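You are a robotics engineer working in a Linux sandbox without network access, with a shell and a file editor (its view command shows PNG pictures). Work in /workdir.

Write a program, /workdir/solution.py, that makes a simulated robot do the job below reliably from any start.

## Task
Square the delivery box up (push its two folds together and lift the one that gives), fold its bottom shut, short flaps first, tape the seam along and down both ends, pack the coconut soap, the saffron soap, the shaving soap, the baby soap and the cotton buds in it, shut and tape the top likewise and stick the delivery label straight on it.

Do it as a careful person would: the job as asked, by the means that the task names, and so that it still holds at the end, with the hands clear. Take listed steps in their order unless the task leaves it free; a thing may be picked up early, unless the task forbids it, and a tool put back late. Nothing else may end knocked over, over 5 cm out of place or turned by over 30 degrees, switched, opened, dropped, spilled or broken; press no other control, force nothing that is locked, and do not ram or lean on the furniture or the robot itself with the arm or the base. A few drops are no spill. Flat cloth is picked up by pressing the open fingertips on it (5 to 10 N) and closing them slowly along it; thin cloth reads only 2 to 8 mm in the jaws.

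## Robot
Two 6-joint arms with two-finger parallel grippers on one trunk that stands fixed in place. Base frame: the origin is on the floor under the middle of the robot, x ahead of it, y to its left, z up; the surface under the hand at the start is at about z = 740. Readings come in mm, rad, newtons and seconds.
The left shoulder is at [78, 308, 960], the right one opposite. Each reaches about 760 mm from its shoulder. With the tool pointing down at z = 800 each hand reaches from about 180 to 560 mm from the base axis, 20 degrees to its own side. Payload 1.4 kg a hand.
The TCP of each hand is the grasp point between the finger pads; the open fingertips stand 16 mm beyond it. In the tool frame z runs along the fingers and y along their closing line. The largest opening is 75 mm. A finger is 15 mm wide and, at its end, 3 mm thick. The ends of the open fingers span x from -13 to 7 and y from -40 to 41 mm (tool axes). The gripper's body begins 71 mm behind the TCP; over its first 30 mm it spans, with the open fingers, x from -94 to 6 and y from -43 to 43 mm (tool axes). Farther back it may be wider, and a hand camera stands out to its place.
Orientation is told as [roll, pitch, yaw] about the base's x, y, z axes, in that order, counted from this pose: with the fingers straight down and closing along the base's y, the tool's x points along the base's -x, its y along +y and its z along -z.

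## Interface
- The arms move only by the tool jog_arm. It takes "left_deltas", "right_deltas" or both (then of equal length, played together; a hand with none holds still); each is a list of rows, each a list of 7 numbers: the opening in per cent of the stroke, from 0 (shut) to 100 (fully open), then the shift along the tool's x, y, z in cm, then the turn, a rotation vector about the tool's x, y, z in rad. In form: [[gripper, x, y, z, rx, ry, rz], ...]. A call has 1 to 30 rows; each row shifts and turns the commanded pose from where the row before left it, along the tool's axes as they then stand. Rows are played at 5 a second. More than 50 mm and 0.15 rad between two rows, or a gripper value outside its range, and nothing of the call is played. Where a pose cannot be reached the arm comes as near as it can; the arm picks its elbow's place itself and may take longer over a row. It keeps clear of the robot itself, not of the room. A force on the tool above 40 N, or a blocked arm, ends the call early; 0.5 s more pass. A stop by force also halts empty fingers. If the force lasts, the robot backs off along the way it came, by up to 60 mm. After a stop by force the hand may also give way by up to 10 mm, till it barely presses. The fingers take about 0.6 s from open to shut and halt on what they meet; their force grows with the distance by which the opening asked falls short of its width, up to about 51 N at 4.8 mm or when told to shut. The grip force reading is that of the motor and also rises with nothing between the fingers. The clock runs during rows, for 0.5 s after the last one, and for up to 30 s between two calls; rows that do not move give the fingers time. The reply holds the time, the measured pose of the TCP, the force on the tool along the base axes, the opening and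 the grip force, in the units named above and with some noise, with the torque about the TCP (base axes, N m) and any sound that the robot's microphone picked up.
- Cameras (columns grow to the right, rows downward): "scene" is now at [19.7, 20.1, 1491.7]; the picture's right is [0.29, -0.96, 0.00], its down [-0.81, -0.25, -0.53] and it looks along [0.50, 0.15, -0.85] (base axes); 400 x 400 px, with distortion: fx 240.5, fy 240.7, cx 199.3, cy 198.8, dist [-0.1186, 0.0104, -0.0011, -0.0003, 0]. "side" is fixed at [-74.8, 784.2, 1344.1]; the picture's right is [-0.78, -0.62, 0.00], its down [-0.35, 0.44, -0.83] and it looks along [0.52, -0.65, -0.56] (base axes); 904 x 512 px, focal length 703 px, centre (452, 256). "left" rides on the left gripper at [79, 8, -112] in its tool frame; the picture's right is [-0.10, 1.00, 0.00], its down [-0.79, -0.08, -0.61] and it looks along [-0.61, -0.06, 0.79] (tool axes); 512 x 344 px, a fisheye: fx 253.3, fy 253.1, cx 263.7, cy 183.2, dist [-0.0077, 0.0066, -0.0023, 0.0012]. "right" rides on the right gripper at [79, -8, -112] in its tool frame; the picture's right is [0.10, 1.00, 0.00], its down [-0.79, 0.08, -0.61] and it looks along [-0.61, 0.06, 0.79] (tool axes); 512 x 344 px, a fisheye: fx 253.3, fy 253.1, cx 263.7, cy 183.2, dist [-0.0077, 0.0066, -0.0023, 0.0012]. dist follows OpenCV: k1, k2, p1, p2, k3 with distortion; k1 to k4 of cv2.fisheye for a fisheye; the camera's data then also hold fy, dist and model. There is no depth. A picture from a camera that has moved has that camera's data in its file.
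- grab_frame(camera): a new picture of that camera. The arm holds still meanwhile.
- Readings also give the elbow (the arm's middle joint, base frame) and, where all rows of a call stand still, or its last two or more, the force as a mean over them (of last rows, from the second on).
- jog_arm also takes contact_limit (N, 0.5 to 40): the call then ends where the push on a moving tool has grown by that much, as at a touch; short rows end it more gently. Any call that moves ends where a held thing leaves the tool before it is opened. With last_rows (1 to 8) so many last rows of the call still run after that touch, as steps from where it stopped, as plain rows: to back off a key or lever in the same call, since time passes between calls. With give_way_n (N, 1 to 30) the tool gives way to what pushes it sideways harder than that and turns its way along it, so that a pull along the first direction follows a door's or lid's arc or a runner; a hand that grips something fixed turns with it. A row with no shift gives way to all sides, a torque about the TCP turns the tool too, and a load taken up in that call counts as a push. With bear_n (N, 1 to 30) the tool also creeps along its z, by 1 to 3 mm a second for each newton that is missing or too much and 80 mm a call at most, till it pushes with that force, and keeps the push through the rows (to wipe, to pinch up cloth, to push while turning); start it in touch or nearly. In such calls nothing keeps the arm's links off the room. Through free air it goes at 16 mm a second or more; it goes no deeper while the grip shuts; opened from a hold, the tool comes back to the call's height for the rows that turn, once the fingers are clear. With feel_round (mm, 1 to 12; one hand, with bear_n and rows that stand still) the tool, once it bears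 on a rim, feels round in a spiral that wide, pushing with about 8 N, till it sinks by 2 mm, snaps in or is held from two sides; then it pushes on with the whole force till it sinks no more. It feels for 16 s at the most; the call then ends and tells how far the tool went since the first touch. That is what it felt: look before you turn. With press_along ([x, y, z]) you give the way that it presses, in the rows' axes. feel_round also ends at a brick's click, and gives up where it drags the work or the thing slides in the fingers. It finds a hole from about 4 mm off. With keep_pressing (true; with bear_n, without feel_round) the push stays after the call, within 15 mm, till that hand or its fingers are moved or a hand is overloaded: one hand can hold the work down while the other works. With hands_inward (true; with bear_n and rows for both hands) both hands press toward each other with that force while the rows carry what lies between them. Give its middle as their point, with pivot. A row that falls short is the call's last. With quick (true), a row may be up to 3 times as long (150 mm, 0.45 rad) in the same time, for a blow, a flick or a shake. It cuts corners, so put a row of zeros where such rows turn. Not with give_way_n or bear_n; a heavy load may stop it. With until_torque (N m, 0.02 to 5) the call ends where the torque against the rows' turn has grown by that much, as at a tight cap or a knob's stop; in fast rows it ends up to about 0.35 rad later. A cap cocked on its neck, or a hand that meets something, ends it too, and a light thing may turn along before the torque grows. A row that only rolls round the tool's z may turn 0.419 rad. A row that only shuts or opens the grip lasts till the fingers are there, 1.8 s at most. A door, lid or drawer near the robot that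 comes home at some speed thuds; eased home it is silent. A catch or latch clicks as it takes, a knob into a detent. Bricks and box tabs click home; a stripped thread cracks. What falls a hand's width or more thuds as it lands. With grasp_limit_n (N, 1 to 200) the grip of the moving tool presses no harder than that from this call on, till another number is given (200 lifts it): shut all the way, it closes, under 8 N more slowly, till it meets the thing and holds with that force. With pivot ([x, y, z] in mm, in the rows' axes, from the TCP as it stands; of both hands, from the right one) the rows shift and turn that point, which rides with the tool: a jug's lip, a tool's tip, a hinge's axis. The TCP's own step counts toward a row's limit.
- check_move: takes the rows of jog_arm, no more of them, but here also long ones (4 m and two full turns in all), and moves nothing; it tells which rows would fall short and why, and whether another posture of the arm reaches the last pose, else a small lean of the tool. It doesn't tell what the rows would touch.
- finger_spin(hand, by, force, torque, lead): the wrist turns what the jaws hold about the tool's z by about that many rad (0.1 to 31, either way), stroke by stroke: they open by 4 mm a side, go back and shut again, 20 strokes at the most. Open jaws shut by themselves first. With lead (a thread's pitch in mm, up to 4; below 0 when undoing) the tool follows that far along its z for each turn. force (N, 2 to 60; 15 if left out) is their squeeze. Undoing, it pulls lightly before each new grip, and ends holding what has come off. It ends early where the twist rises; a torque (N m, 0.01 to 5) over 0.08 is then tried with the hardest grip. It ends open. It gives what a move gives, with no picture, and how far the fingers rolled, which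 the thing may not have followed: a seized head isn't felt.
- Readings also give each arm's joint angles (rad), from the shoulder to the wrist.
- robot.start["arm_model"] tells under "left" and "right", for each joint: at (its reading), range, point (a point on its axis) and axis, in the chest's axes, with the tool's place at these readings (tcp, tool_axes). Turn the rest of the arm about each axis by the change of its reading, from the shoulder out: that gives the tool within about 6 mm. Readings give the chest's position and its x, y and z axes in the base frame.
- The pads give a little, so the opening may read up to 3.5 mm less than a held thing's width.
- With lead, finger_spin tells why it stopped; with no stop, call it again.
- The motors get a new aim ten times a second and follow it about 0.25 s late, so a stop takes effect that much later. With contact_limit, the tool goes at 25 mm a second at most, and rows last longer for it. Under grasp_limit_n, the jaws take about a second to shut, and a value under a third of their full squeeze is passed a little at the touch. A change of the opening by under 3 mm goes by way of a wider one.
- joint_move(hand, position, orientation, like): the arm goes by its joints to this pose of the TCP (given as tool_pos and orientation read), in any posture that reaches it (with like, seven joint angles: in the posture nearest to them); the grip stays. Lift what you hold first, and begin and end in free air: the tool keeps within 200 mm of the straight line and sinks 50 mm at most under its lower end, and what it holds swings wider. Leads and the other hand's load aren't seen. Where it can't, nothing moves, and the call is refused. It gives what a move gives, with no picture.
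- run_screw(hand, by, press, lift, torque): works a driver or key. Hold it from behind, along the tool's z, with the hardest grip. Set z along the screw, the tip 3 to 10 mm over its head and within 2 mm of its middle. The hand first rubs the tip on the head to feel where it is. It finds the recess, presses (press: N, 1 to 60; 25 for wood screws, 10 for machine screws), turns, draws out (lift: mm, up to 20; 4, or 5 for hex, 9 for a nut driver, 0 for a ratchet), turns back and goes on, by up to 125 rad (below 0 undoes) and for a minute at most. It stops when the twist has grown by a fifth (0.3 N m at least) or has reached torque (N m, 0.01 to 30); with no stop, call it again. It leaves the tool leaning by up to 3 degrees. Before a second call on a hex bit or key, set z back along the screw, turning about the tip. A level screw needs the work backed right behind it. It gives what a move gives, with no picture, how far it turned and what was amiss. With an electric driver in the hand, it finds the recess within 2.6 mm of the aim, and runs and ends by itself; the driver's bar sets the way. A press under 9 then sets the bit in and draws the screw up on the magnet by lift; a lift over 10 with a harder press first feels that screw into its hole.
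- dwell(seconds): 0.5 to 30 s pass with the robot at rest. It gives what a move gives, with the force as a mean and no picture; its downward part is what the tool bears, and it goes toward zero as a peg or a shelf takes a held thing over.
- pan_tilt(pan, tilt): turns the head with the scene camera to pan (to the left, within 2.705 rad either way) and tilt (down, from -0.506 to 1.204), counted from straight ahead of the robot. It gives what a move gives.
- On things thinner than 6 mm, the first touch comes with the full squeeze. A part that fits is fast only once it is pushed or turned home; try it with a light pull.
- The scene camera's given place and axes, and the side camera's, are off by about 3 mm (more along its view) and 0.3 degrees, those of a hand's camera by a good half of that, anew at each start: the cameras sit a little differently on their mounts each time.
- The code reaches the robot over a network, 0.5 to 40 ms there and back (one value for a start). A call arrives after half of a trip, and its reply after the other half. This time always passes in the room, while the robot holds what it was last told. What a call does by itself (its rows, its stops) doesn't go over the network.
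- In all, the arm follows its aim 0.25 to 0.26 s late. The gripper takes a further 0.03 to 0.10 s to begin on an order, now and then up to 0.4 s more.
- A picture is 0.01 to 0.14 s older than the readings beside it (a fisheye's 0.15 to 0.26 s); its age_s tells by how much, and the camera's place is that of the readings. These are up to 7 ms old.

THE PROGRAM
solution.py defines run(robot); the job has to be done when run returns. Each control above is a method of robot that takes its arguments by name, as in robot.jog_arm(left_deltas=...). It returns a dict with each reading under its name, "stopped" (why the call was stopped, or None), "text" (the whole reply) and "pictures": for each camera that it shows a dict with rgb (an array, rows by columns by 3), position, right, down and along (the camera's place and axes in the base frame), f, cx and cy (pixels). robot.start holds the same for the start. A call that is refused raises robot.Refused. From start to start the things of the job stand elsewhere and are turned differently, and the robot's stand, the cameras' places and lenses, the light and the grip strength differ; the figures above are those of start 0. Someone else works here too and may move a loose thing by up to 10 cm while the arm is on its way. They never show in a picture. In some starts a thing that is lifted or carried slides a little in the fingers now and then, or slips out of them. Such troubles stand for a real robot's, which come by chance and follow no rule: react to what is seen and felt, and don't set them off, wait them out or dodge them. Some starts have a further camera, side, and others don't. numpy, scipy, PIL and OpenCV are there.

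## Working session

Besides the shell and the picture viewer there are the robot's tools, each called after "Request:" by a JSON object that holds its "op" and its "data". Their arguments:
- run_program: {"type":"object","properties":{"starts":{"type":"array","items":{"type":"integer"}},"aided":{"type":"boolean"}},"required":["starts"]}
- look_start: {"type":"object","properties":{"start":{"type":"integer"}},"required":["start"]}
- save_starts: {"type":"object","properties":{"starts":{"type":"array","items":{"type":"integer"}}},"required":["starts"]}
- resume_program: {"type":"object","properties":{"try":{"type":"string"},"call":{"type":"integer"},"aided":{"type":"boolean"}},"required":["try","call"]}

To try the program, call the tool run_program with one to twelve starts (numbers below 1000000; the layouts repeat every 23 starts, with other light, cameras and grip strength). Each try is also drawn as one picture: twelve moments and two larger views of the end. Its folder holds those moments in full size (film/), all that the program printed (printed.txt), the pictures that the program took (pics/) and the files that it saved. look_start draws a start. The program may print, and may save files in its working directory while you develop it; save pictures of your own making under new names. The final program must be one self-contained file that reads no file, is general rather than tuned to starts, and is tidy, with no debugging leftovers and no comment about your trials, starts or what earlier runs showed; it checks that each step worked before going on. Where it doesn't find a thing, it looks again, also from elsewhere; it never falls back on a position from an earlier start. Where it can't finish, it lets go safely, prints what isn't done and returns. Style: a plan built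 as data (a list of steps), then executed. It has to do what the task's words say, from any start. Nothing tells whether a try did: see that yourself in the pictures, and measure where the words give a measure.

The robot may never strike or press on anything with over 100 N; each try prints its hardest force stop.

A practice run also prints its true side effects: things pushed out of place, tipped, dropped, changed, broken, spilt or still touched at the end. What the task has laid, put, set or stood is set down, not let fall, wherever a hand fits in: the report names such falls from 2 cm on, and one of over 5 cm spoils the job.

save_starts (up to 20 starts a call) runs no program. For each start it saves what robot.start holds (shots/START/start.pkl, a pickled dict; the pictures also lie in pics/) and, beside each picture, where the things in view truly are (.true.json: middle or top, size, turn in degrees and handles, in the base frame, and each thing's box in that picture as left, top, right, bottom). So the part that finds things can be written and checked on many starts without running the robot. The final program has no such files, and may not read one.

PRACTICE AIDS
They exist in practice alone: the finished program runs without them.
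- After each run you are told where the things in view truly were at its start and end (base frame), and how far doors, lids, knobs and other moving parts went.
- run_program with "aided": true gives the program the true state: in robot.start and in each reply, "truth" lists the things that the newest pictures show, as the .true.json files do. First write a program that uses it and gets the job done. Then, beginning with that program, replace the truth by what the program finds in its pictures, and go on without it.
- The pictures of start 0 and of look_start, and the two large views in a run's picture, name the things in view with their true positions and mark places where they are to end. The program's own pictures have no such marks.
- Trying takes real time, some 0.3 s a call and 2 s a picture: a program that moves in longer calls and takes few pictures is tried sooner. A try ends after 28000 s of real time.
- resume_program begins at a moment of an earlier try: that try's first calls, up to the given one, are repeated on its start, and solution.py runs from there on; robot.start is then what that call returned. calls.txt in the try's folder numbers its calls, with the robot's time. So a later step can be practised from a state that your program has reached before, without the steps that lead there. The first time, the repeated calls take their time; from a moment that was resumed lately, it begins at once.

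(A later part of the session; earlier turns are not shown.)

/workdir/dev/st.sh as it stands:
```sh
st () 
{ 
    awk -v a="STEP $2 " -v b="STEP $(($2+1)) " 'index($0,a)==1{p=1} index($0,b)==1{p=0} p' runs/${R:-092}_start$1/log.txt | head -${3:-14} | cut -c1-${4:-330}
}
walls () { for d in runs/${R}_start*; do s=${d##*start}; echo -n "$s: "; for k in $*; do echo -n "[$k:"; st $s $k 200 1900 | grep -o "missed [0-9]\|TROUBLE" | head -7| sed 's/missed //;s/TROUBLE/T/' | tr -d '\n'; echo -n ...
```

```bash
cd /workdir && . dev/st.sh; R=115; st 138 7 24 130; echo; st 143 2 40 130 | sed -n '/move baby/,$p' | grep -v TROUBLE| head -11; echo; st 155 16 34 130 | grep -v "close look\|TROUBLE"; echo; st 160 17 70 120 | grep -v "right -\|packed\|TROUBLE\| box" | sed -n '1,8p;19,$p'
```

```text
STEP 7 call 251 t 504: tape the bottom seam down its far end 
   251 gun lean 5.3 20 
   254 close look gun 0.87 (2.7 0.01) 
   259 close look gun 0.78 (3.7 0.00) 
   264 close look gun 0.53 (0.54 0.01) 
   265 gun gap 22 
   273 box 0.92 [-1 1 0 89] 
   273 hold gun 0.34 [-3.4 0.25 25] [0.20 -22 -1.1] [0.73 -0.66 0.37] 
   278 hold gun 0.62 [-2.9 0.36 23] [0.18 -21 -0.78] [0.30 -1.5 -0.74] 
   292 close look gun 0.32 (4.3 0.05) 
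   292 TROUBLE no free way for the right arm tape_end:370 ready_to_tape:346 put_gun_back:236 lay_gun_down:232 leave_gun:189 look_a
   300 box 0.96 [-1 25 9 88 54 84 54 84] | coc 0.95 1.6 | saf 0.77 2.2 | sha 0.77 6.1 | bab 0.73 3.5 | cot 0.75 0.39 
   309 gun 0.93 <613 -78 -86> 
   309 slide 8.2 [0.00 36 -0.18 -0.02 0.05 0.00] 
   312 close look gun 0.92 (1.7 0.00) 
   316 close look gun 0.87 (2.1 0.00) 
   321 close look gun 0.74 (1.3 0.02) 
   334 close look gun 0.90 (4.3 0.00) 
   334 gun lean 5.3 20 
   337 close look gun 0.89 (2.1 0.00) 
   342 close look gun 0.77 (2.0 0.01) 
   347 close look gun 0.55 (0.83 0.01) 
   348 gun gap 22 
   355 box 0.91 [0 1 0 88] 

   129 move baby soap left 10 7.1 <553 275 75> 
   129 move baby soap right 8.0 -0.61 <584 0 -144> 
   132 close look baby soap 0.69 (9.4 0.02) 
   133 move baby soap left 10 7.1 <554 260 -87> 
   133 move baby soap right 8.2 -7.1 <440 -165 -130> 
   136 close look baby soap 0.72 (7.6 0.01) 
   140 close look baby soap 0.61 (5.6 0.02) | tipped 0.48 
   145 close look baby soap 0.40 (0.41 0.00) | tipped 0.23 | gap -0.40 
   150 hold baby soap 0.92 [-2.2 0.13 -4.7] [-0.45 -1.4 0.48] [0.00 0.00 0.00] | 9.8 | 10.0 
   160 hold baby soap 1.0 [0.32 0.07 -0.53] [-0.71 -1.5 -0.17] [0.00 0.00 0.00] | 9.0 | 9.7 
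   170 hold baby soap 1.0 [1.1 -0.07 -1.2] [-0.56 -2.9 0.13] [0.00 0.00 0.00] | 8.4 | 9.0 

STEP 16 call 548 t 955: pack the baby soap 
   548 slot 1.3 -159 [46 11 -0.55 -1.6 -6.9 12] 
   548 move baby soap left 9.6 7.7 <544 399 -106> 
   548 move baby soap right -2616 0 None 
   565 hold baby soap 0.95 [0.34 -0.27 -3.3] [-0.28 -0.19 -0.78] [0.00 0.00 0.00] | 6.7 | -1.4 | 0.36 | -3.3 
   575 slot 1.3 8.0 [46 11 -0.55 -1.6 -6.9 12] 
   595 box 0.91 [0 -1 0 87] 
   595 hold baby soap 0.91 [1.7 -0.06 -2.4] [-0.10 1.1 0.01] [0.23 -0.23 -0.25] | 18 | 17 
   608 hold baby soap 1.0 [0.05 -0.27 2.2] [-0.06 1.0 -0.40] [0.00 0.00 0.00] | 2.5 | 0.69 | -0.49 | 0.20 
   623 box 0.90 [0 1 0 86 -1 0 0 0] | bab 0.80 3.4 | cot 0.70 0.51 
   630 box 0.94 [-1 -1 -1 86] 
   630 packed coconut soap 0.47 (4.8 0.18) <89 40 8> 
   630 packed saffron soap 0.76 (3.5 0.02) <50 -31 -2> 
   630 packed shaving soap 0.45 (2.1 0.02) <-42 -27 -179> 
   630 slot -1.9 8.0 [16 9.8 25 -1.5 9.7 7.3] 
   651 box 0.87 [2 -1 0 86] 
   651 hold baby soap 0.95 [-1.6 0.00 0.19] [0.55 -0.24 -0.17] [0.00 0.00 0.00] | 15 | 15 
   663 hold baby soap 1.0 [-0.28 -0.59 2.9] [0.46 3.3 -0.91] [0.00 0.00 0.00] | 6.3 | -0.92 | 0.38 | 0.45 
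   677 box 0.90 [-1 1 0 86 -1 -2 0 0] | bab 0.89 4.9 | cot 0.71 0.82 
   684 box 0.92 [-1 -1 -1 86] 
   684 packed coconut soap 0.22 (10 0.04) <99 40 10> 
   684 packed saffron soap 0.76 (0.58 0.00) <49 -31 -2> 
   684 packed shaving soap 0.43 (0.19 0.02) <-42 -27 -178> 

STEP 17 call 649 t 1092: pack the cotton buds 
   649 slot 5.1 -428 [-50 28 180 -6.3 2.9 4.5] 
   649 move cotton buds left 1.6 5.7 <512 379 -144> 
   652 close look cotton buds 0.70 (4.9 0.04) 
   657 close look cotton buds 0.75 (6.5 0.09) 
   671 slot 5.1 -380 [-50 28 180 -6.3 2.9 4.5] 
   671 move cotton buds left 8.1 5.7 <522 368 96> 
   674 close look cotton buds 0.93 (8.9 0.12) 
   722 move cotton buds left 8.2 5.7 <492 375 117> 
   725 close look cotton buds 0.82 (8.4 0.14) 
   726 move cotton buds left 6.4 5.8 <512 376 123> 
   729 close look cotton buds 0.81 (0.77 0.00) 
   734 close look cotton buds 0.81 (4.1 0.02) 
   739 close look cotton buds 0.71 (1.5 0.05) | gap -0.60 
   744 hold cotton buds 0.89 [4.0 -0.90 -0.35] [-0.76 -1.4 -0.92] [0.00 0.00 0.00] | 1.7 | 1.5 | 14 | 14 
FAILED step 17 call 752: Trouble('the cotton buds met something on its way down') attempt:261 pack:368 reach_for:97 choo
```

```bash
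cd /workdir; ls; wc -l src/*.py; cat src/l_plan.py; cat dev/go.sh; cat dev/st.sh
```

```text
dev
pics
runs
shots
solution.py
src
start0
view
   240 src/a_geom.py
   118 src/b_model.py
    72 src/c_body.py
   415 src/d_rig.py
   216 src/e_sight.py
   145 src/f_things.py
   277 src/g_job.py
   377 src/h_box.py
   430 src/i_goods.py
   440 src/j_tape.py
   147 src/k_label.py
   278 src/l_plan.py
  3155 total
from k_label import *

# ----------------------------------------------------------------------------------------------
# Choosing where on the bench each part of the job is done
# ----------------------------------------------------------------------------------------------

ON_FLAPS, ON_BOTTOM = Z * (HALF_HEIGHT["front"] + FLAP), Z * LID


def squaring_needs(job, F, _):
    pitch = squaring_pitch(job, F)
    stages = [at_folds(F, pitch, 0, 0, 0, 0, 8), at_folds(F, pitch, *GIVING[0]), at_folds(F, pitch, *OPENING[-1])]
    return [(hand, aims, SKID_GAPS[hand], None) for hand, aims in both(stages).items()]


def laying_needs(job, F, _):
    T = shifted(F, Z * (WIDTH / 2 + 10))
    stages = [at_walls(USUAL_HOLD, T, END + out) for out in (0, 20)]
    return [(hand, aims, STROKE, None) for hand, aims in both(stages).items()]


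def standing_needs(job, F, height):
    stages = [at_walls(USUAL_HOLD, shifted(F, ON_FLAPS) @ pose(R=rot(Z, -SQUARE) @ rot(Y, SQUARE)), END + 20)]
    needs = [(hand, aims, STROKE, None) for hand, aims in both(stages).items()]
    return needs + folding_needs(shifted(F, height), SHORT, (-22, 117))


def folding_needs(F, sides, folds):
    return [(hand, [on_flap(H, fold) for fold in folds], 50, None) for hand, H in facing_hinges(F, sides).items()]


def taping_needs(job, F, height):
    F = shifted(F, height)
    spots = ((FAR, WALL_LOW, 0, 9), (FAR, WALL_HIGH, 0, 18), (FAR, LID + 20, 0, 10), (NEAR, *SWUNG_BACK), (NEAR, WALL_LOW, 0, 20))
    needs = [("right", [rolling(F, GUN_GRASP, *spot) for spot in spots], 24, carried_balls(job, "gun", GUN_GRASP)),
             ("left", [holding_flaps(F, vec(-55, -10, 30), 0, FLAP_PRESS)], 30, None)]
    needs += [(hand, [under_hinge(H, 22)], 50, None) for hand, H in facing_hinges(F, LONG).items()]
    return needs + folding_needs(F, LONG, (-22, 90))


def packing_needs(job, F, _):
    poses = [np.matmul(*in_slot(shifted(F, BOX_FLOOR * Z), size_of(job, name), slot)) for name, slot in SLOTS.items()]
    return [("left", [Aim(shifted(T, rise * Z)) for T in poses for rise in (0, 85)], 40, None)]


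# For each station: what the hands need there, half the floor that the box takes (along x and y), how much of that
# may overhang the bench, and the best and the farthest allowed x, y and yaw.
STATIONS = {
    "taping": (taping_needs, (135, 80), 40, (440, 110, 0), (90, 110, 12)),
    "folding": (standing_needs, (125, 125), 55, (400, 80, 90), (110, 130, 10)),
    "packing": (packing_needs, (125, 125), 65, (400, 110, 70), (110, 140, 30)),
    "squaring": (squaring_needs, (122, 171), 35, (400, 100, 0), (170, 170, 25)),
    "laying": (laying_needs, (125, 110), 45, (400, 100, 0), (130, 150, 15)),
}
ROUND = ("squaring", "laying", "folding", "taping", "packing", "folding")


def floor_taken(F, half, height=250):
    return [block(F, (-half[0], -half[1], 20), (half[0], half[1], height))]


def choose_station(job, name):
    needs, half, overhang, best, span = STATIONS[name]
    solids = job.blocks(["box", "table", *GOODS])
    goods = [lattice(job.things[good], 30) for good in GOODS if good in job.places]
    now, right = job.box.frame(), job.arms["right"]
    lean = gun_lean(job, job.gun_home, GUN_GRASP, 60, job.blocks(["table", "box", "gun", *GOODS]))[1]
    at_gun = right.body(right.posture_for(leaning(job.gun_home, GUN_GRASP, lean, lean))[0], 48)

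    def score(values, floor):
        F = flat_pose(values[0], values[1], values[2] * DEG)
        taken = floor_taken(F, half, 150)
        points = lattice(taken, 45)
        cost = np.abs(values - best) @ (0.02, 0.02, 0.1) + sum(block_distance(taken, good).min() < 15 for good in goods)
        cost += 0.05 * max(0, 350 - job.clutter(F[None, :3, 3])[0])
        if name == "squaring":
            cost += 0.03 * np.linalg.norm((F - now)[:2, 3]) + 5 * apart(F, now)[1]
        if name == "laying":
            cost += 0.08 * max(0, apart(F, job.stations["squaring"])[0] - 55)
        worst = min(16, block_distance(solids, points).min(), job.clutter(points).min(),
                    job.ground.inside(points).min() + overhang + 16)
        if name == "taping":
            worst = min(worst, (block_distance(floor_taken(F, (END, WIDTH / 2), 215), at_gun[0]) - at_gun[1]).min() - 10)
        for height in (ON_BOTTOM, ON_FLAPS):
            for hand, aims, gap, carried in needs(job, F, height) if worst - cost > floor else ():
                if worst - cost > floor:
                    job.arms[hand].carry(balls=carried)
                    worst = min(worst, job.ease(hand, aims, solids, gap, None, floor + cost, FIXED["table"]))
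                    job.arms[hand].carry()
        return worst - cost

    seeds = [best, (*now[:2, 3], heading(now[:3, 0]) / DEG)]
    ease, values = best_choice(score, vec(*best) - span, vec(*best) + span, seeds, 250, 15.5)
    job.note("station", name, ease, values)
    job.stations[name] = flat_pose(values[0], values[1], values[2] * DEG)


def plan_stations(job):
    """Chooses the stations, and maps how far each spot of the bench lies from all that they need till the box is packed."""
    low = np.zeros(FLOOR.shape[:2], np.uint8)
    for name, (needs, half, *_) in STATIONS.items():
        choose_station(job, name)
        for hand, aims, gap, carried in needs(job, job.stations[name], ON_FLAPS):
            arm = job.arms[hand]
            arm.carry(balls=carried)
            centres, radii = arm.body(np.array([arm.posture_for(aim.pose)[0] for aim in aims]), gap)
            for centre, radius in zip(centres.reshape(-1, 3), np.tile(radii, len(aims))):
                if centre[2] - radius < TABLE + 62:
                    cell = ((centre - FLOOR[0, 0]) / CELL).round().astype(int)
                    cv2.circle(low, (int(cell[1]), int(cell[0])), round(radius / CELL), 1, -1)
            arm.carry()
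        low |= block_distance(floor_taken(job.stations[name], half), FLOOR + 30 * Z) < 0
    for first, second in zip(ROUND, ROUND[1:]):
        for centre in np.linspace(job.stations[first][:3, 3], job.stations[second][:3, 3], 5):
            low |= np.linalg.norm(FLOOR - centre, axis=-1) < 130
    job.spare_map = CELL * ndimage.distance_transform_edt(low == 0) - 10


def boxed_in(job, name):
    """Whether the box, standing ready for packing, would keep the hands from the packet."""
    box = job.box
    job.put_box(Box(job.stations["packing"], SQUARE, {(wall, end): SQUARE * (end == TOP) for wall, end in FLAPS}))
    reached = any(free_grasp(job, hand, name)[0] > 3 for hand in SIDE)
    job.put_box(box)
    return not reached and any(free_grasp(job, hand, name)[0] > 0 for hand in SIDE)


def clear_away(job, names):
    """Moves those of the packets that stand where the box or the hands will be, or behind the box."""
    for name in sorted(names, key=lambda name: -job.places.get(name, HERE)[1, 3]):
        if name not in job.places or job.spare(lattice(job.things[name])).min() < -6 * job.failures or boxed_in(job, name):
            move_packet(job, name)


def make_room(job):
    """Clears the packets out of the work's way, and sees that the gun and the label are within reach."""
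    if "feeder" not in job.places:
        look_anew(job, "feeder")
    uncover_gun(job)
    uncover_label(job)
    clear_away(job, GOODS)
    draw_gun_near(job)
    clear_away(job, strayed_packets(job))


# ----------------------------------------------------------------------------------------------
# The steps
# ----------------------------------------------------------------------------------------------

def square_box(job):
    for _ in range(3):
        job.see_box()
        if job.box.corner > 72 * DEG:
            return
        if job.box.corner < 10 * DEG:
            slide_flat_box(job, job.stations["squaring"])
        square_up(job, job.stations["laying"])
    raise Trouble("the box does not stay open")


def turn_up(job, end, station):
    """Rolls the box over till that end is up."""
    while job.box.upper_end != end:
        tip_forward(job, job.stations[station])
        job.see_box(rigid=end == TOP)


def fold_short_flaps(job):
    F = bring_box(job, job.stations["folding"], lambda F: folding_needs(F, SHORT, (-22, 0)))
    fold_flaps(job, facing_hinges(F, SHORT), *((117, 7, 20, 75) if job.packed else (145, 7, 12, 86)))
    if see_flaps(job)[0].min() < 60:
        raise Trouble("a short flap does not stay down")


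def tuck_short_flaps(job):
    """Over the goods the short flaps cannot be bent far enough to stay level, so a long flap is laid on them."""
    trap_short_flaps(job, bring_box(job, job.stations["folding"]))
    if see_flaps(job)[1].max() < 22:
        raise Trouble("the long flap does not stay over the short ones")


def fold_long_flaps(job):
    front_toward = SIDE[max(SIDE, key=lambda hand: label_approach(job, hand)[0])] * Y if job.packed else None
    hinges = facing_hinges(bring_box(job, job.stations["taping"], lambda F: taping_needs(job, F, 0 * Z), front_toward), LONG)
    folds = {hand: job.box.flaps[job.box.flap_at(H)] / DEG for hand, H in hinges.items()}
    if abs(folds["left"] - folds["right"]) > 20:
        fold_flaps(job, hinges, 70, 14, 10, 38, backing=max(folds, key=folds.get))
        see_flaps(job)
    fold_flaps(job, facing_hinges(job.box.frame(), LONG), 90, 14, 20, 53)
    if see_flaps(job)[1].min() < 38:
        raise Trouble("a long flap does not stay down")


def stand_clear(job):
    job.travel(**PARKED)


def taping_steps(end):
    return [(f"tape the {end} seam down its far end", tape_end, FAR),
            (f"tape the {end} flaps shut", tape_flaps_shut),
            (f"tape the {end} seam all along", tape_seam),
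            (f"tape the {end} seam down its near end", tape_end, NEAR),
            ("lay the tape gun down", lay_gun_down)]


PLAN = [
    ("find the things", survey),
    ("choose where to work", plan_stations),
    ("make room", make_room),
    ("square the box up", square_box),
    ("stand the box bottom up", turn_up, BOTTOM, "folding"),
    ("fold the bottom's short flaps", fold_short_flaps),
    ("fold the bottom's long flaps", fold_long_flaps),
    *taping_steps("bottom"),
    ("turn the box over", turn_up, TOP, "taping"),
    *[(f"pack the {name}", pack, name) for name in SLOTS],
    ("fold the top's short flaps", fold_short_flaps),
    ("tuck the top's short flaps under", tuck_short_flaps),
    ("fold the top's long flaps", fold_long_flaps),
    *taping_steps("top"),
    ("put the tape gun back", put_gun_back),
    ("stick the label on", stick_label),
    ("check the label", check_label),
    ("take the hands clear", stand_clear),
]


def let_go(job):
    """Takes the pushes off, opens the fingers that carry nothing, and draws the hands back."""
    for hand, arm in job.arms.items():
        if hand in job.held and job.held[hand][0] != "label" and arm.gap < 10:
            del job.held[hand]
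            arm.carry()
    job.follow(**{hand: arm.tool() for hand, arm in job.arms.items()})
    for hand, arm in job.arms.items():
        if hand not in job.held and arm.opening < arm.gap - 0.8:
            job.grip(**{hand: min(STROKE, arm.gap + 14)})
        if job.room(hand, arm.posture(), job.blocks()).min() < 12:
            job.follow(6, **{hand: job.above(hand, arm.aim.pose, 40, Z if hand in job.held else None)})


def recover(job):
    """After a step has gone wrong: frees the hands, puts a held packet down and looks at the box and the packets again."""
    let_go(job)
    for hand, (name, grasp) in list(job.held.items()):
        if name in GOODS:
            with job.arms[hand].as_if_empty():
                spot = parking_spot(job, hand, name, grasp)[1]
            put_aside(job, hand, spot)
    if job.stations:
        see_flaps(job) if job.box.upper_end else job.see_box()
        strayed = strayed_packets(job) if len(job.packed) < len(GOODS) and not job.held else []
        clear_away(job, strayed if job.box.upper_end != TOP else [])


def attempt(job, step, arguments, tries=4):
    for job.failures in range(tries):
        try:
            if job.failures:
                recover(job)
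            return step(job, *arguments)
        except (Trouble, job.robot.Refused) as trouble:
            job.note("TROUBLE", trouble)
            if job.failures == tries - 1:
                raise


def run(robot):
    job = Job(robot)
    for index, (_, step, *arguments) in enumerate(PLAN):
        try:
            attempt(job, step, arguments)
        except Exception as trouble:
            print(f"Stopped: {trouble}. Not done: {'; '.join(words for words, *_ in PLAN[index:])}.")
            for last in (recover, put_gun_back, stand_clear):
                    last(job)
            return
#!/bin/bash
# usage: go.sh 'drive args'
cat > /workdir/solution.py <<EOF
import sys; sys.path.insert(0,'/workdir/dev')
sys.modules.pop('drv',None)
from drv import *
def run(robot): drive(robot,$1)
EOF
st () 
{ 
    awk -v a="STEP $2 " -v b="STEP $(($2+1)) " 'index($0,a)==1{p=1} index($0,b)==1{p=0} p' runs/${R:-092}_start$1/log.txt | head -${3:-14} | cut -c1-${4:-330}
}
walls () { for d in runs/${R}_start*; do s=${d##*start}; echo -n "$s: "; for k in $*; do echo -n "[$k:"; st $s $k 200 1900 | grep -o "missed [0-9]\|TROUBLE" | head -7| sed 's/missed //;s/TROUBLE/T/' | tr -d '\n'; echo -n "] "; done; echo -n " troubles: "; grep -c TROUBLE $d/log.txt;  done; for d in runs/${R}_start*; do grep "TROUBLE\|  !" $d/log.txt | cut -c1-190 | sed "s/^/${d##*start}/" | head -6; done; }
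```

```bash
cd /workdir; cat src/i_goods.py
```

```text
from h_box import *

# ----------------------------------------------------------------------------------------------
# Picking things up and setting them down
# ----------------------------------------------------------------------------------------------

# Where each packet goes in the box (x, y, yaw, lean about its length), and how it is held (shift, tilt):
# the hand fits in only with its camera toward an end wall and tilted up.
SLOTS = {
    "coconut soap": (50, 31, 0, 7, 3, 2),
    "saffron soap": (50, -31, 0, -8, 4, 4),
    "shaving soap": (-45, -31, 180, 13, -5, 16),
    "baby soap": (52, 0, 0, 0, 8, 8),
    "cotton buds": (-50, 28, 180, -6, 4, 4),
}
BOX_FLOOR = 2 * CARD
PACKET_GRIP, FARTHEST_SLIDE, PAD_GIVE = 22, 20.0, 1.0
PARTING = pose((61, 0, 29), aimed(math.pi, -7 * DEG)) @ pose(-TIP)
HOLD_DOUBT, HOLD_SPREAD = vec(0.004, 0, 0.004, 0, 0.3, 0), vec(3, 0.5, 3, 0.02, 0.08, 0.02, 1, 1, 1)


def size_of(job, name):
    return 2 * job.kinds[name].seen[0][1]


def tipped(job, name):
    """The packet as it would be on its other long side."""
    return packet(job.kinds[name].colour, size_of(job, name)[[0, 2, 1]])


def carried_balls(job, name, grasp):
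    """Balls in the tool frame that stand for a held thing; grasp is the tool's pose in the thing's frame."""
    solid = placed(inv(grasp), job.kinds[name].solid)
    points = np.unique(lattice([(T, np.maximum(half - 10, 0)) for T, half in solid], 32).round(), axis=0)
    return np.c_[points, np.full(len(points), min(13, 3 + min(half.min() for _, half in solid)))]


def hold(job, hand, name, grasp, weight, centre):
    slides = (0, FARTHEST_SLIDE) if name in GOODS else (0,)
    balls = np.vstack([carried_balls(job, name, shifted(grasp, slide * Z)) for slide in slides])
    job.arms[hand].carry(weight, apply(inv(grasp), centre), balls)
    job.held[hand] = name, grasp
    job.things.pop(name, None)
    job.places.pop(name, None)


def look_anew(job, name):
    """Finds a thing that is not where it was; a packet may have tipped over."""
    job.things.pop(name, None)
    job.places.pop(name, None)
    views, kinds = job.watch_box(), None
    job.travel(**PARKED)
    if name in GOODS:
        colour, (length, width, height) = GOODS[name]
        kinds = [packet(colour, size) for size in ((length, width, height), (length, height, width), (height, width, length))]
    job.locate(name, job.look("scene") + views[1:], kinds)


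def strayed_packets(job):
    """Finds the packets anew that no longer show where they stood on the bench, and returns their names."""
    def shows(name):
        kind, T, screens = job.kinds[name], job.places[name], job.blocks([name])
        seen, score = kind.refine(views, T, screens)
        job.note("|", name[:3], score, apart(seen, T)[0])
        return score > 0.5 and apart(seen, T)[0] < 13 or not nearest_views(views, apply(T, kind.patch), screens)

    job.travel(**PARKED)
    views = job.look("scene")
    before = {name: job.places.get(name, HERE) for name in GOODS if name not in job.packed}
    for name in [name for name in before if name not in job.places or not shows(name)]:
        look_anew(job, name)
    return [name for name, T in before.items() if np.linalg.norm((job.places[name] - T)[:2, 3]) > 12]


def still_there(job, hand, name):
    """Looks at a thing from close by, corrects its place, and tells whether it has stayed near that."""
    expected, views = job.places.pop(name), job.look(hand)
    seen, score = job.kinds[name].refine(views, expected, job.blocks([name]), (12, 6, 3))
    job.note("close look", name, score, apart(seen, expected))
    if name in GOODS and score < 0.65:
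        other, fit = tipped(job, name).refine(views, expected, job.blocks([name]), (12, 6, 3))
        job.note("|", "tipped", fit)
        if fit > max(0.7, score + 0.2):
            job.kinds[name] = tipped(job, name)
            job.put(name, other)
            return False
    if score > 0.38:
        job.put(name, seen)
    return name in job.places and max(vec(*apart(seen, expected)) / (8, 9 * DEG)) < 1


def reach_for(job, name, choose):
    """Brings the open fingers round a thing, watching it on the way; returns the hand and the rest of the choice."""
    for _ in range(5):
        if name not in job.places:
            look_anew(job, name)
        hand, approach, gap, *rest = choose()
        start = job.above(hand, job.places[name] @ approach, 85)
        job.make_way(hand, [start, job.places[name] @ approach])
        job.open_to(**{hand: STROKE})
        job.travel(**{hand: start})
        for distance in (36, 0):
            if not still_there(job, hand, name):
                break
            job.open_to(**{hand: gap})
            job.arrive(**{hand: job.above(hand, job.places[name] @ approach, distance)})
        else:
            if still_there(job, hand, name):
                return hand, *rest
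        job.follow(**{hand: start})
    raise Trouble(f"the {name} is not to be found twice in one place")


def sinks_to(job, hand, T):
    """Lowers the hand gently, and tells whether nothing but its own friction has held it up."""
    for _ in range(2):
        job.feel(8, GENTLE, **{hand: T})
        job.note("|", -job.arms[hand].shortfall()[2])
        if job.arms[hand].shortfall()[2] > -8:
            return True
    return False


def set_down(job, hand, T, gap, rise=45):
    """Lowers the held thing to the pose T unless it meets something, lets go of it and draws the hand up."""
    arm, (name, grasp) = job.arms[hand], job.held[hand]
    job.arrive(**{hand: job.above(hand, T @ grasp, 60, Z)})
    for height in (36, 18, 5, 3):
        if not sinks_to(job, hand, job.above(hand, T @ grasp, height, Z)):
            job.follow(**{hand: job.above(hand, T @ grasp, 60, Z)})
            raise Trouble(f"the {name} met something on its way down")
        if arm.gap < 10:
            raise Trouble(f"the {name} slipped out of the fingers")
    arm.carry()
    job.follow(3, **{hand: Aim(T @ grasp, -Z, trim=arm.aim.trim)})
    job.grip(**{hand: min(STROKE, max(gap, arm.gap + 7))})
    del job.held[hand]
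    job.put(name, flat_pose(*T[:2, 3], heading(T[:3, 0])))
    job.follow(**{hand: job.above(hand, arm.aim.pose, rise, Z)})


def packet_grasp(size, shift, tilt, depth=14.0):
    return pose((shift, 0, size[2] - depth), aimed(math.pi, -tilt * DEG)) @ pose(-TIP)


def packet_approach(size, grasp, about, lean):
    """The grasp from either end, and leaning about the packet's length; the packet comes round as the jaws shut."""
    return pose(R=rot(Z, math.pi * (about > 0))) @ turn_about(grasp[:3, 3] - 8 * Z, X, lean * DEG) @ grasp


def ease_of_picking(job, hand, name, T, floor=-np.inf):
    """How comfortably the hand comes down to the pose T and goes up again; the box is given a wider berth."""
    blocks = job.blocks([name, "box"]) + [(middle, half + 10 * abs(job.box.upper_end)) for middle, half in job.box.blocks]
    ease = job.ease(hand, [T, T @ pose((0, 0, -40))], blocks, min(STROKE, size_of(job, name)[1] + 16), floor=floor)
    if ease <= floor:
        return ease
    return min(ease, job.ease(hand, [job.above(hand, T, 85), job.above(hand, T, 65, Z)], blocks, STROKE) + 4)


def best_approach(job, hand, name, place, grasp):
    options = [(packet_approach(size_of(job, name), grasp, about, lean), abs(lean))
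               for lean in (0, -9, 9, -18, 18) for about in (0, 1)]
    best = -np.inf, None
    for approach, lean in options:
        ease = min(8, ease_of_picking(job, hand, name, place @ approach, best[0])) - lean / 6
        best = max(best, (ease, approach), key=merit)
        if ease == 8:
            break
    return best


def lift_packet(job, hand, name, grasp):
    size, arm = size_of(job, name), job.arms[hand]
    job.grip(PACKET_GRIP, **{hand: 0})
    if not min(size) - 6 < arm.gap < size[1] + 14:
        del job.places[name]
        raise Trouble(f"the fingers missed the {name}")
    job.note("|", "gap", arm.gap - size[1])
    if abs(arm.gap + PAD_GIVE - size[2]) < min(3, abs(arm.gap + PAD_GIVE - size[1])):
        job.kinds[name] = tipped(job, name)
    hold(job, hand, name, grasp, 0.8, Z * size[2] / 2)
    job.follow(**{hand: job.above(hand, arm.aim.pose, 65, Z)})


def free_grasp(job, hand, name):
    """The easiest way of all for the hand to take a packet: its ease, the approach, the opening and the grasp."""
    def grasps(values):
        grasp = packet_grasp(size, values[3], values[2], min(size[2] - 14, 20 + 0.25 * abs(values[1])))
        return packet_approach(size, grasp, *values[:2]), min(STROKE, size[1] + 18 + abs(values[1]) / 2), grasp

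    def score(values, floor):
        ease = ease_of_picking(job, hand, name, job.places[name] @ grasps(values)[0], floor)
        return min(10, 3 * ease) - np.abs(values[1:]) @ (0.1, 0.04, 0.1)

    size = size_of(job, name)
    ease, values = best_choice(score, (-1, -42, -50, -12), (1, 42, 20, 12), [(-1, 0, 0, 0), (1, 0, 0, 0)], 300, 9.5)
    return ease, *grasps(values)


def move_packet(job, name):
    """Sets a packet down out of the way, where it is easy to take for packing."""
    def choose():
        options = []
        for hand in SIDE:
            ease, approach, gap, grasp = free_grasp(job, hand, name)
            worth, spot = parking_spot(job, hand, name, grasp) if ease > -4 - 9 * job.failures else (0, None)
            job.note("move", name, hand, ease, worth, spot)
            if spot is not None:
                options.append((ease + worth, hand, approach, gap, grasp, spot))
        if not options:
            raise Trouble(f"the {name} cannot be moved to a free place")
        return max(options, key=merit)[1:]

    hand, grasp, spot = reach_for(job, name, choose)
    lift_packet(job, hand, name, grasp)
    put_aside(job, hand, spot)


def put_aside(job, hand, spot):
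    name, grasp = job.held[hand]
    if spot is None:
        raise Trouble(f"the bench has no free place for the {name}")
    job.travel(**{hand: job.above(hand, spot @ grasp, 65, Z)})
    see_hanging(job, hand, job.look(hand))
    set_down(job, hand, spot, min(STROKE, size_of(job, name)[1] + 16))


def parking_spot(job, hand, name, grasp):
    """The best free place for a packet, and its worth; till the packing begins, it should be out of the work's way."""
    def slack(points):
        return np.min([job.clutter(points) - 14, block_distance(blocks, points) - 20, job.ground.inside(points) - 15,
                       block_distance(blocks, points + 50 * Z) - 20, job.ground.litter(points) - 9, spare(points) + 18], axis=0)

    def spare(points):
        return job.spare(points) + 1000 * (job.box.upper_end == TOP)

    size, blocks = size_of(job, name), job.blocks([name, "table"])
    middles = job.random.uniform((180, -420, TABLE + 12), (680, 640, TABLE + 12), (80000, 3))
    middles = middles[slack(middles) > size[1] / 2 - 2]
    yaws = job.random.uniform(-math.pi, math.pi, len(middles))
    rims = lattice([(HERE, size * (0.5, 0.5, 0))], 25)[::2] @ turns(Z, yaws).transpose(0, 2, 1) + middles[:, None]
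    slacks, best = slack(rims).min(1), (-np.inf, None)
    for index in np.flatnonzero(slacks > 0)[:1200]:
        spot, outside = flat_pose(*middles[index, :2], yaws[index]), spare(rims[index]).min() - 5
        worth = 1.3 * min(0, outside) - abs(min(slacks[index], outside) - 6) / 12
        worth -= apart(spot, job.places.get(name, job.arms[hand].reading))[0] / 150
        worth -= max(0, np.linalg.norm((spot[:3, 3] - arm_base("left"))[:2]) - 500) / 25
        if worth + 8 > best[0]:
            ease = min(8, ease_of_picking(job, hand, name, spot @ grasp, 3))
            if ease > 3 and worth + ease > best[0]:
                for_box = packet_grasp(size, *SLOTS[name][4:])
                ease = min(ease, max(-20, best_approach(job, "left", name, spot, for_box)[0]))
                best = max(best, (worth + ease, spot), key=merit)
    return best


# ----------------------------------------------------------------------------------------------
# Packing
# ----------------------------------------------------------------------------------------------

def packing_frame(job):
    """A level frame on the middle of the box's floor."""
    F = job.box.frame(heading(job.stations["packing"][:3, 0]))
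    return shifted(F, Z * (TABLE + BOX_FLOOR - F[2, 3]))


def in_slot(F, size, slot):
    """The packet's pose in the slot, and the grasp for it."""
    x, y, yaw, lean, shift, tilt = slot
    T = flat_pose(x, y, yaw * DEG, size[1] / 2 * abs(math.sin(lean * DEG))) @ pose(R=rot(X, lean * DEG))
    return F @ T, packet_grasp(size, shift, tilt)


def way_out(job, T):
    """Poses that take the left hand from T straight up out of the box."""
    return [job.eased("left", shifted(T, rise * Z)) for rise in (60, 85, 125, 180)]


def ease_of_slot(job, name, slot, floor=-np.inf):
    F, size = packing_frame(job), size_of(job, name)
    T, grasp = in_slot(F, size, slot)
    blocks = job.box.blocks + [part for other in job.packed for part in job.things[other]]
    body = lattice(placed(shifted(T, 12 * Z), job.kinds[name].solid), 20)
    to_walls = vec(LENGTH, WIDTH) / 2 - np.abs(apply(inv(F), body)[:, :2])
    reserved = [part for other, kept in SLOTS.items() if other != name and other not in job.packed
                for part in placed(in_slot(F, size_of(job, other), kept)[0], job.kinds[other].solid)]
    worst = min(block_distance(blocks, body).min(), block_distance(blocks + reserved, body).min() + 8, to_walls.min())
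    if worst <= floor:
        return worst
    poses = [shifted(T, rise * Z) @ grasp for rise in (0, 14, 60, 85)]
    return min(worst, 2 + job.ease("left", poses, blocks, size[1] + 4, floor=floor))


def note_packed(job, name):
    job.kinds[name] = packet(GOODS[name][0], size_of(job, name), BOX_FLOOR)
    job.packed[name] = inv(job.box.pose) @ job.places.pop(name)


def look_into_box(job):
    job.open_to(left=STROKE)
    job.travel(left=way_out(job, packing_frame(job) @ PARTING)[-1])
    see_packed(job, job.look("scene", *SIDE))


def widen_gap(job, name):
    """Where two packets flank the slot closely, opens the jaws between them, which pushes them to the walls."""
    def enters(T):
        job.follow(left=shifted(job.arms["left"].aim.pose, Z * max(0, T[2, 3] + 30 - job.arms["left"].aim.pose[2, 3])))
        job.arrive(left=shifted(T, 30 * Z))
        return sinks_to(job, "left", shifted(T, 6 * Z))

    F = packing_frame(job)
    spots = {other: apply(inv(F), corners(job.things[other])) for other in job.packed}
    flanks = sorted((spot[:, 1].mean(), other) for other, spot in spots.items() if abs(spot[:, 0].mean() - SLOTS[name][0]) < 30)
    if len(flanks) != 2:
        return
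    low, high = spots[flanks[0][1]][:, 1].max(), spots[flanks[1][1]][:, 1].min()
    job.note("gap", low, high)
    if not 8 < high - low < size_of(job, name)[1] + 24:
        return
    T = F @ pose(Y * (low + high) / 2) @ PARTING
    job.open_to(left=0)
    job.travel(left=way_out(job, T)[-1])
    job.follow(left=way_out(job, T)[::-1])
    if any(enters(T @ pose(aside * Y)) for aside in (0, -7, 7)):
        T = F @ PARTING
        job.arrive(left=T)
        for gap in range(8, 57, 8):
            job.grip(left=gap)
        job.grip(left=20)
        for y, other in flanks:
            shift = math.copysign(35 + size_of(job, other)[1] / 2, y) - y
            job.packed[other] = inv(job.box.pose) @ shifted(job.box.pose @ job.packed[other], shift * F[:3, 1])
    job.follow(15, left=way_out(job, T))
    look_into_box(job)


def pack(job, name):
    """Sets a packet into its slot, or as near to that as the packets before it allow."""
    def score(slot, floor):
        ease = ease_of_slot(job, name, slot, floor)
        return min(6, ease, 5 * ease) - np.abs(slot - SLOTS[name]).sum() / 12

    def choose():
        for least in (2 * (job.failures < 2), 0, 0):
            size = size_of(job, name)
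            ease, slot = best_choice(score, (-75, -55, -30, -18, 16 - size[0] / 2, 0), (75, 55, 210, 18, size[0] / 2 - 16, 32),
                                     [SLOTS[name], *SLOTS.values()], 500, 5)
            picking, approach = best_approach(job, "left", name, job.places[name], packet_grasp(size, *slot[4:]))
            job.note("slot", ease, picking, slot)
            if ease_of_slot(job, name, slot) < -3:
                raise Trouble(f"the box has no room for the {name}")
            if picking > least:
                return "left", approach, min(STROKE, size[1] + 20), slot
            move_packet(job, name)
        raise Trouble(f"the {name} cannot be held so that it goes into the box")

    if name not in job.places and name not in job.packed:
        look_anew(job, name)
    if name in job.places and (np.abs((inv(job.box.pose) @ job.places[name])[:2, 3]) < vec(LENGTH, WIDTH) / 2).all():
        note_packed(job, name)
    bring_box(job, job.stations["packing"])
    if job.failures:
        look_into_box(job)
    if name in job.packed:
        return
    widen_gap(job, name)
    slot = reach_for(job, name, choose)[1]
    size = size_of(job, name)
    T, grasp = in_slot(packing_frame(job), size, slot)
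    lift_packet(job, "left", name, grasp)
    job.travel(left=way_out(job, T @ grasp)[-1])
    views = job.look("scene", *SIDE)
    job.see_box(views, rigid=True)
    T, grasp = in_slot(packing_frame(job), size, slot)[0], see_hanging(job, "left", views[1:])
    job.follow(left=way_out(job, T @ grasp)[::-1])
    set_down(job, "left", T, size[1] + 8, 22)
    note_packed(job, name)
    job.follow(15, left=way_out(job, T @ grasp))
    job.grip(left=STROKE)
    see_packed(job, job.look("scene", *SIDE))


def see_packed(job, views):
    """Finds how the packets now stand in the box."""
    job.see_box(views, rigid=True)
    for name, T in job.packed.items():
        seen, score = job.kinds[name].refine(views, job.box.pose @ T, job.blocks([name]), (9, 5, 3))
        job.note("packed", name, score, apart(seen, job.box.pose @ T), inv(job.box.frame(1.2)) @ seen)
        if score > 0.4:
            job.packed[name] = inv(job.box.pose) @ seen
    job.put_box(job.box)


def see_hold(job, hand, views):
    """Finds how the held thing has slid and turned between the pads, and returns the grasp as it now is."""
    name, grasp = job.held[hand]
    kind, tool = job.kinds[name], job.arms[hand].tool()
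    seats = [view.pose for view in views]

    def slid(values):
        return pose(values[:3], rot(values[3:6], 1)) @ inv(grasp)

    def shape(values):
        return placed(tool @ slid(values), kind.seen)

    def cameras(values):
        return [T if view.camera == hand else shifted(T, values[6:]) for view, T in zip(views, seats)]

    def fitted(pivots, xs, zs, count):
        seeds = [vec(x, 0, z, 0, turn * DEG, 0) for turn in pivots for x in xs for z in zs]
        seeds.sort(key=lambda seed: np.abs(seed) @ HOLD_DOUBT - contrast(views, shape(seed), kind.colour)[0])
        return max((settle(views, shape, np.r_[seed, 0, 0, 0], HOLD_SPREAD, kind.colour, (), (12, 6, 3), cameras)[::-1]
                    for seed in seeds[:count]), key=merit)

    share, values = fitted(range(-21, 22, 7), range(-14, 15, 7), range(-7, 22, 7), 1)
    if name == "gun" and share < 0.3:
        share, values = max((share, values), fitted(range(-54, 55, 6), range(-36, 37, 9), range(-9, 28, 9), 16), key=merit)
    job.note("hold", name, share, values[:3], values[3:6] / DEG, values[6:])
    if share > 0.4 or name == "gun":
        job.held[hand] = name, inv(slid(values))
    return job.held[hand][1]


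def see_hanging(job, hand, views):
    """Shifts the planned grasp so that the held packet's foot comes down where it should, however it has slid."""
    name, grasp = job.held[hand]
    hanging = corners(placed(grasp @ inv(see_hold(job, hand, views)), job.kinds[name].solid))
    job.held[hand] = name, shifted(grasp, -vec(*hanging.mean(0)[:2], hanging[:, 2].min()))
    return job.held[hand][1]
```

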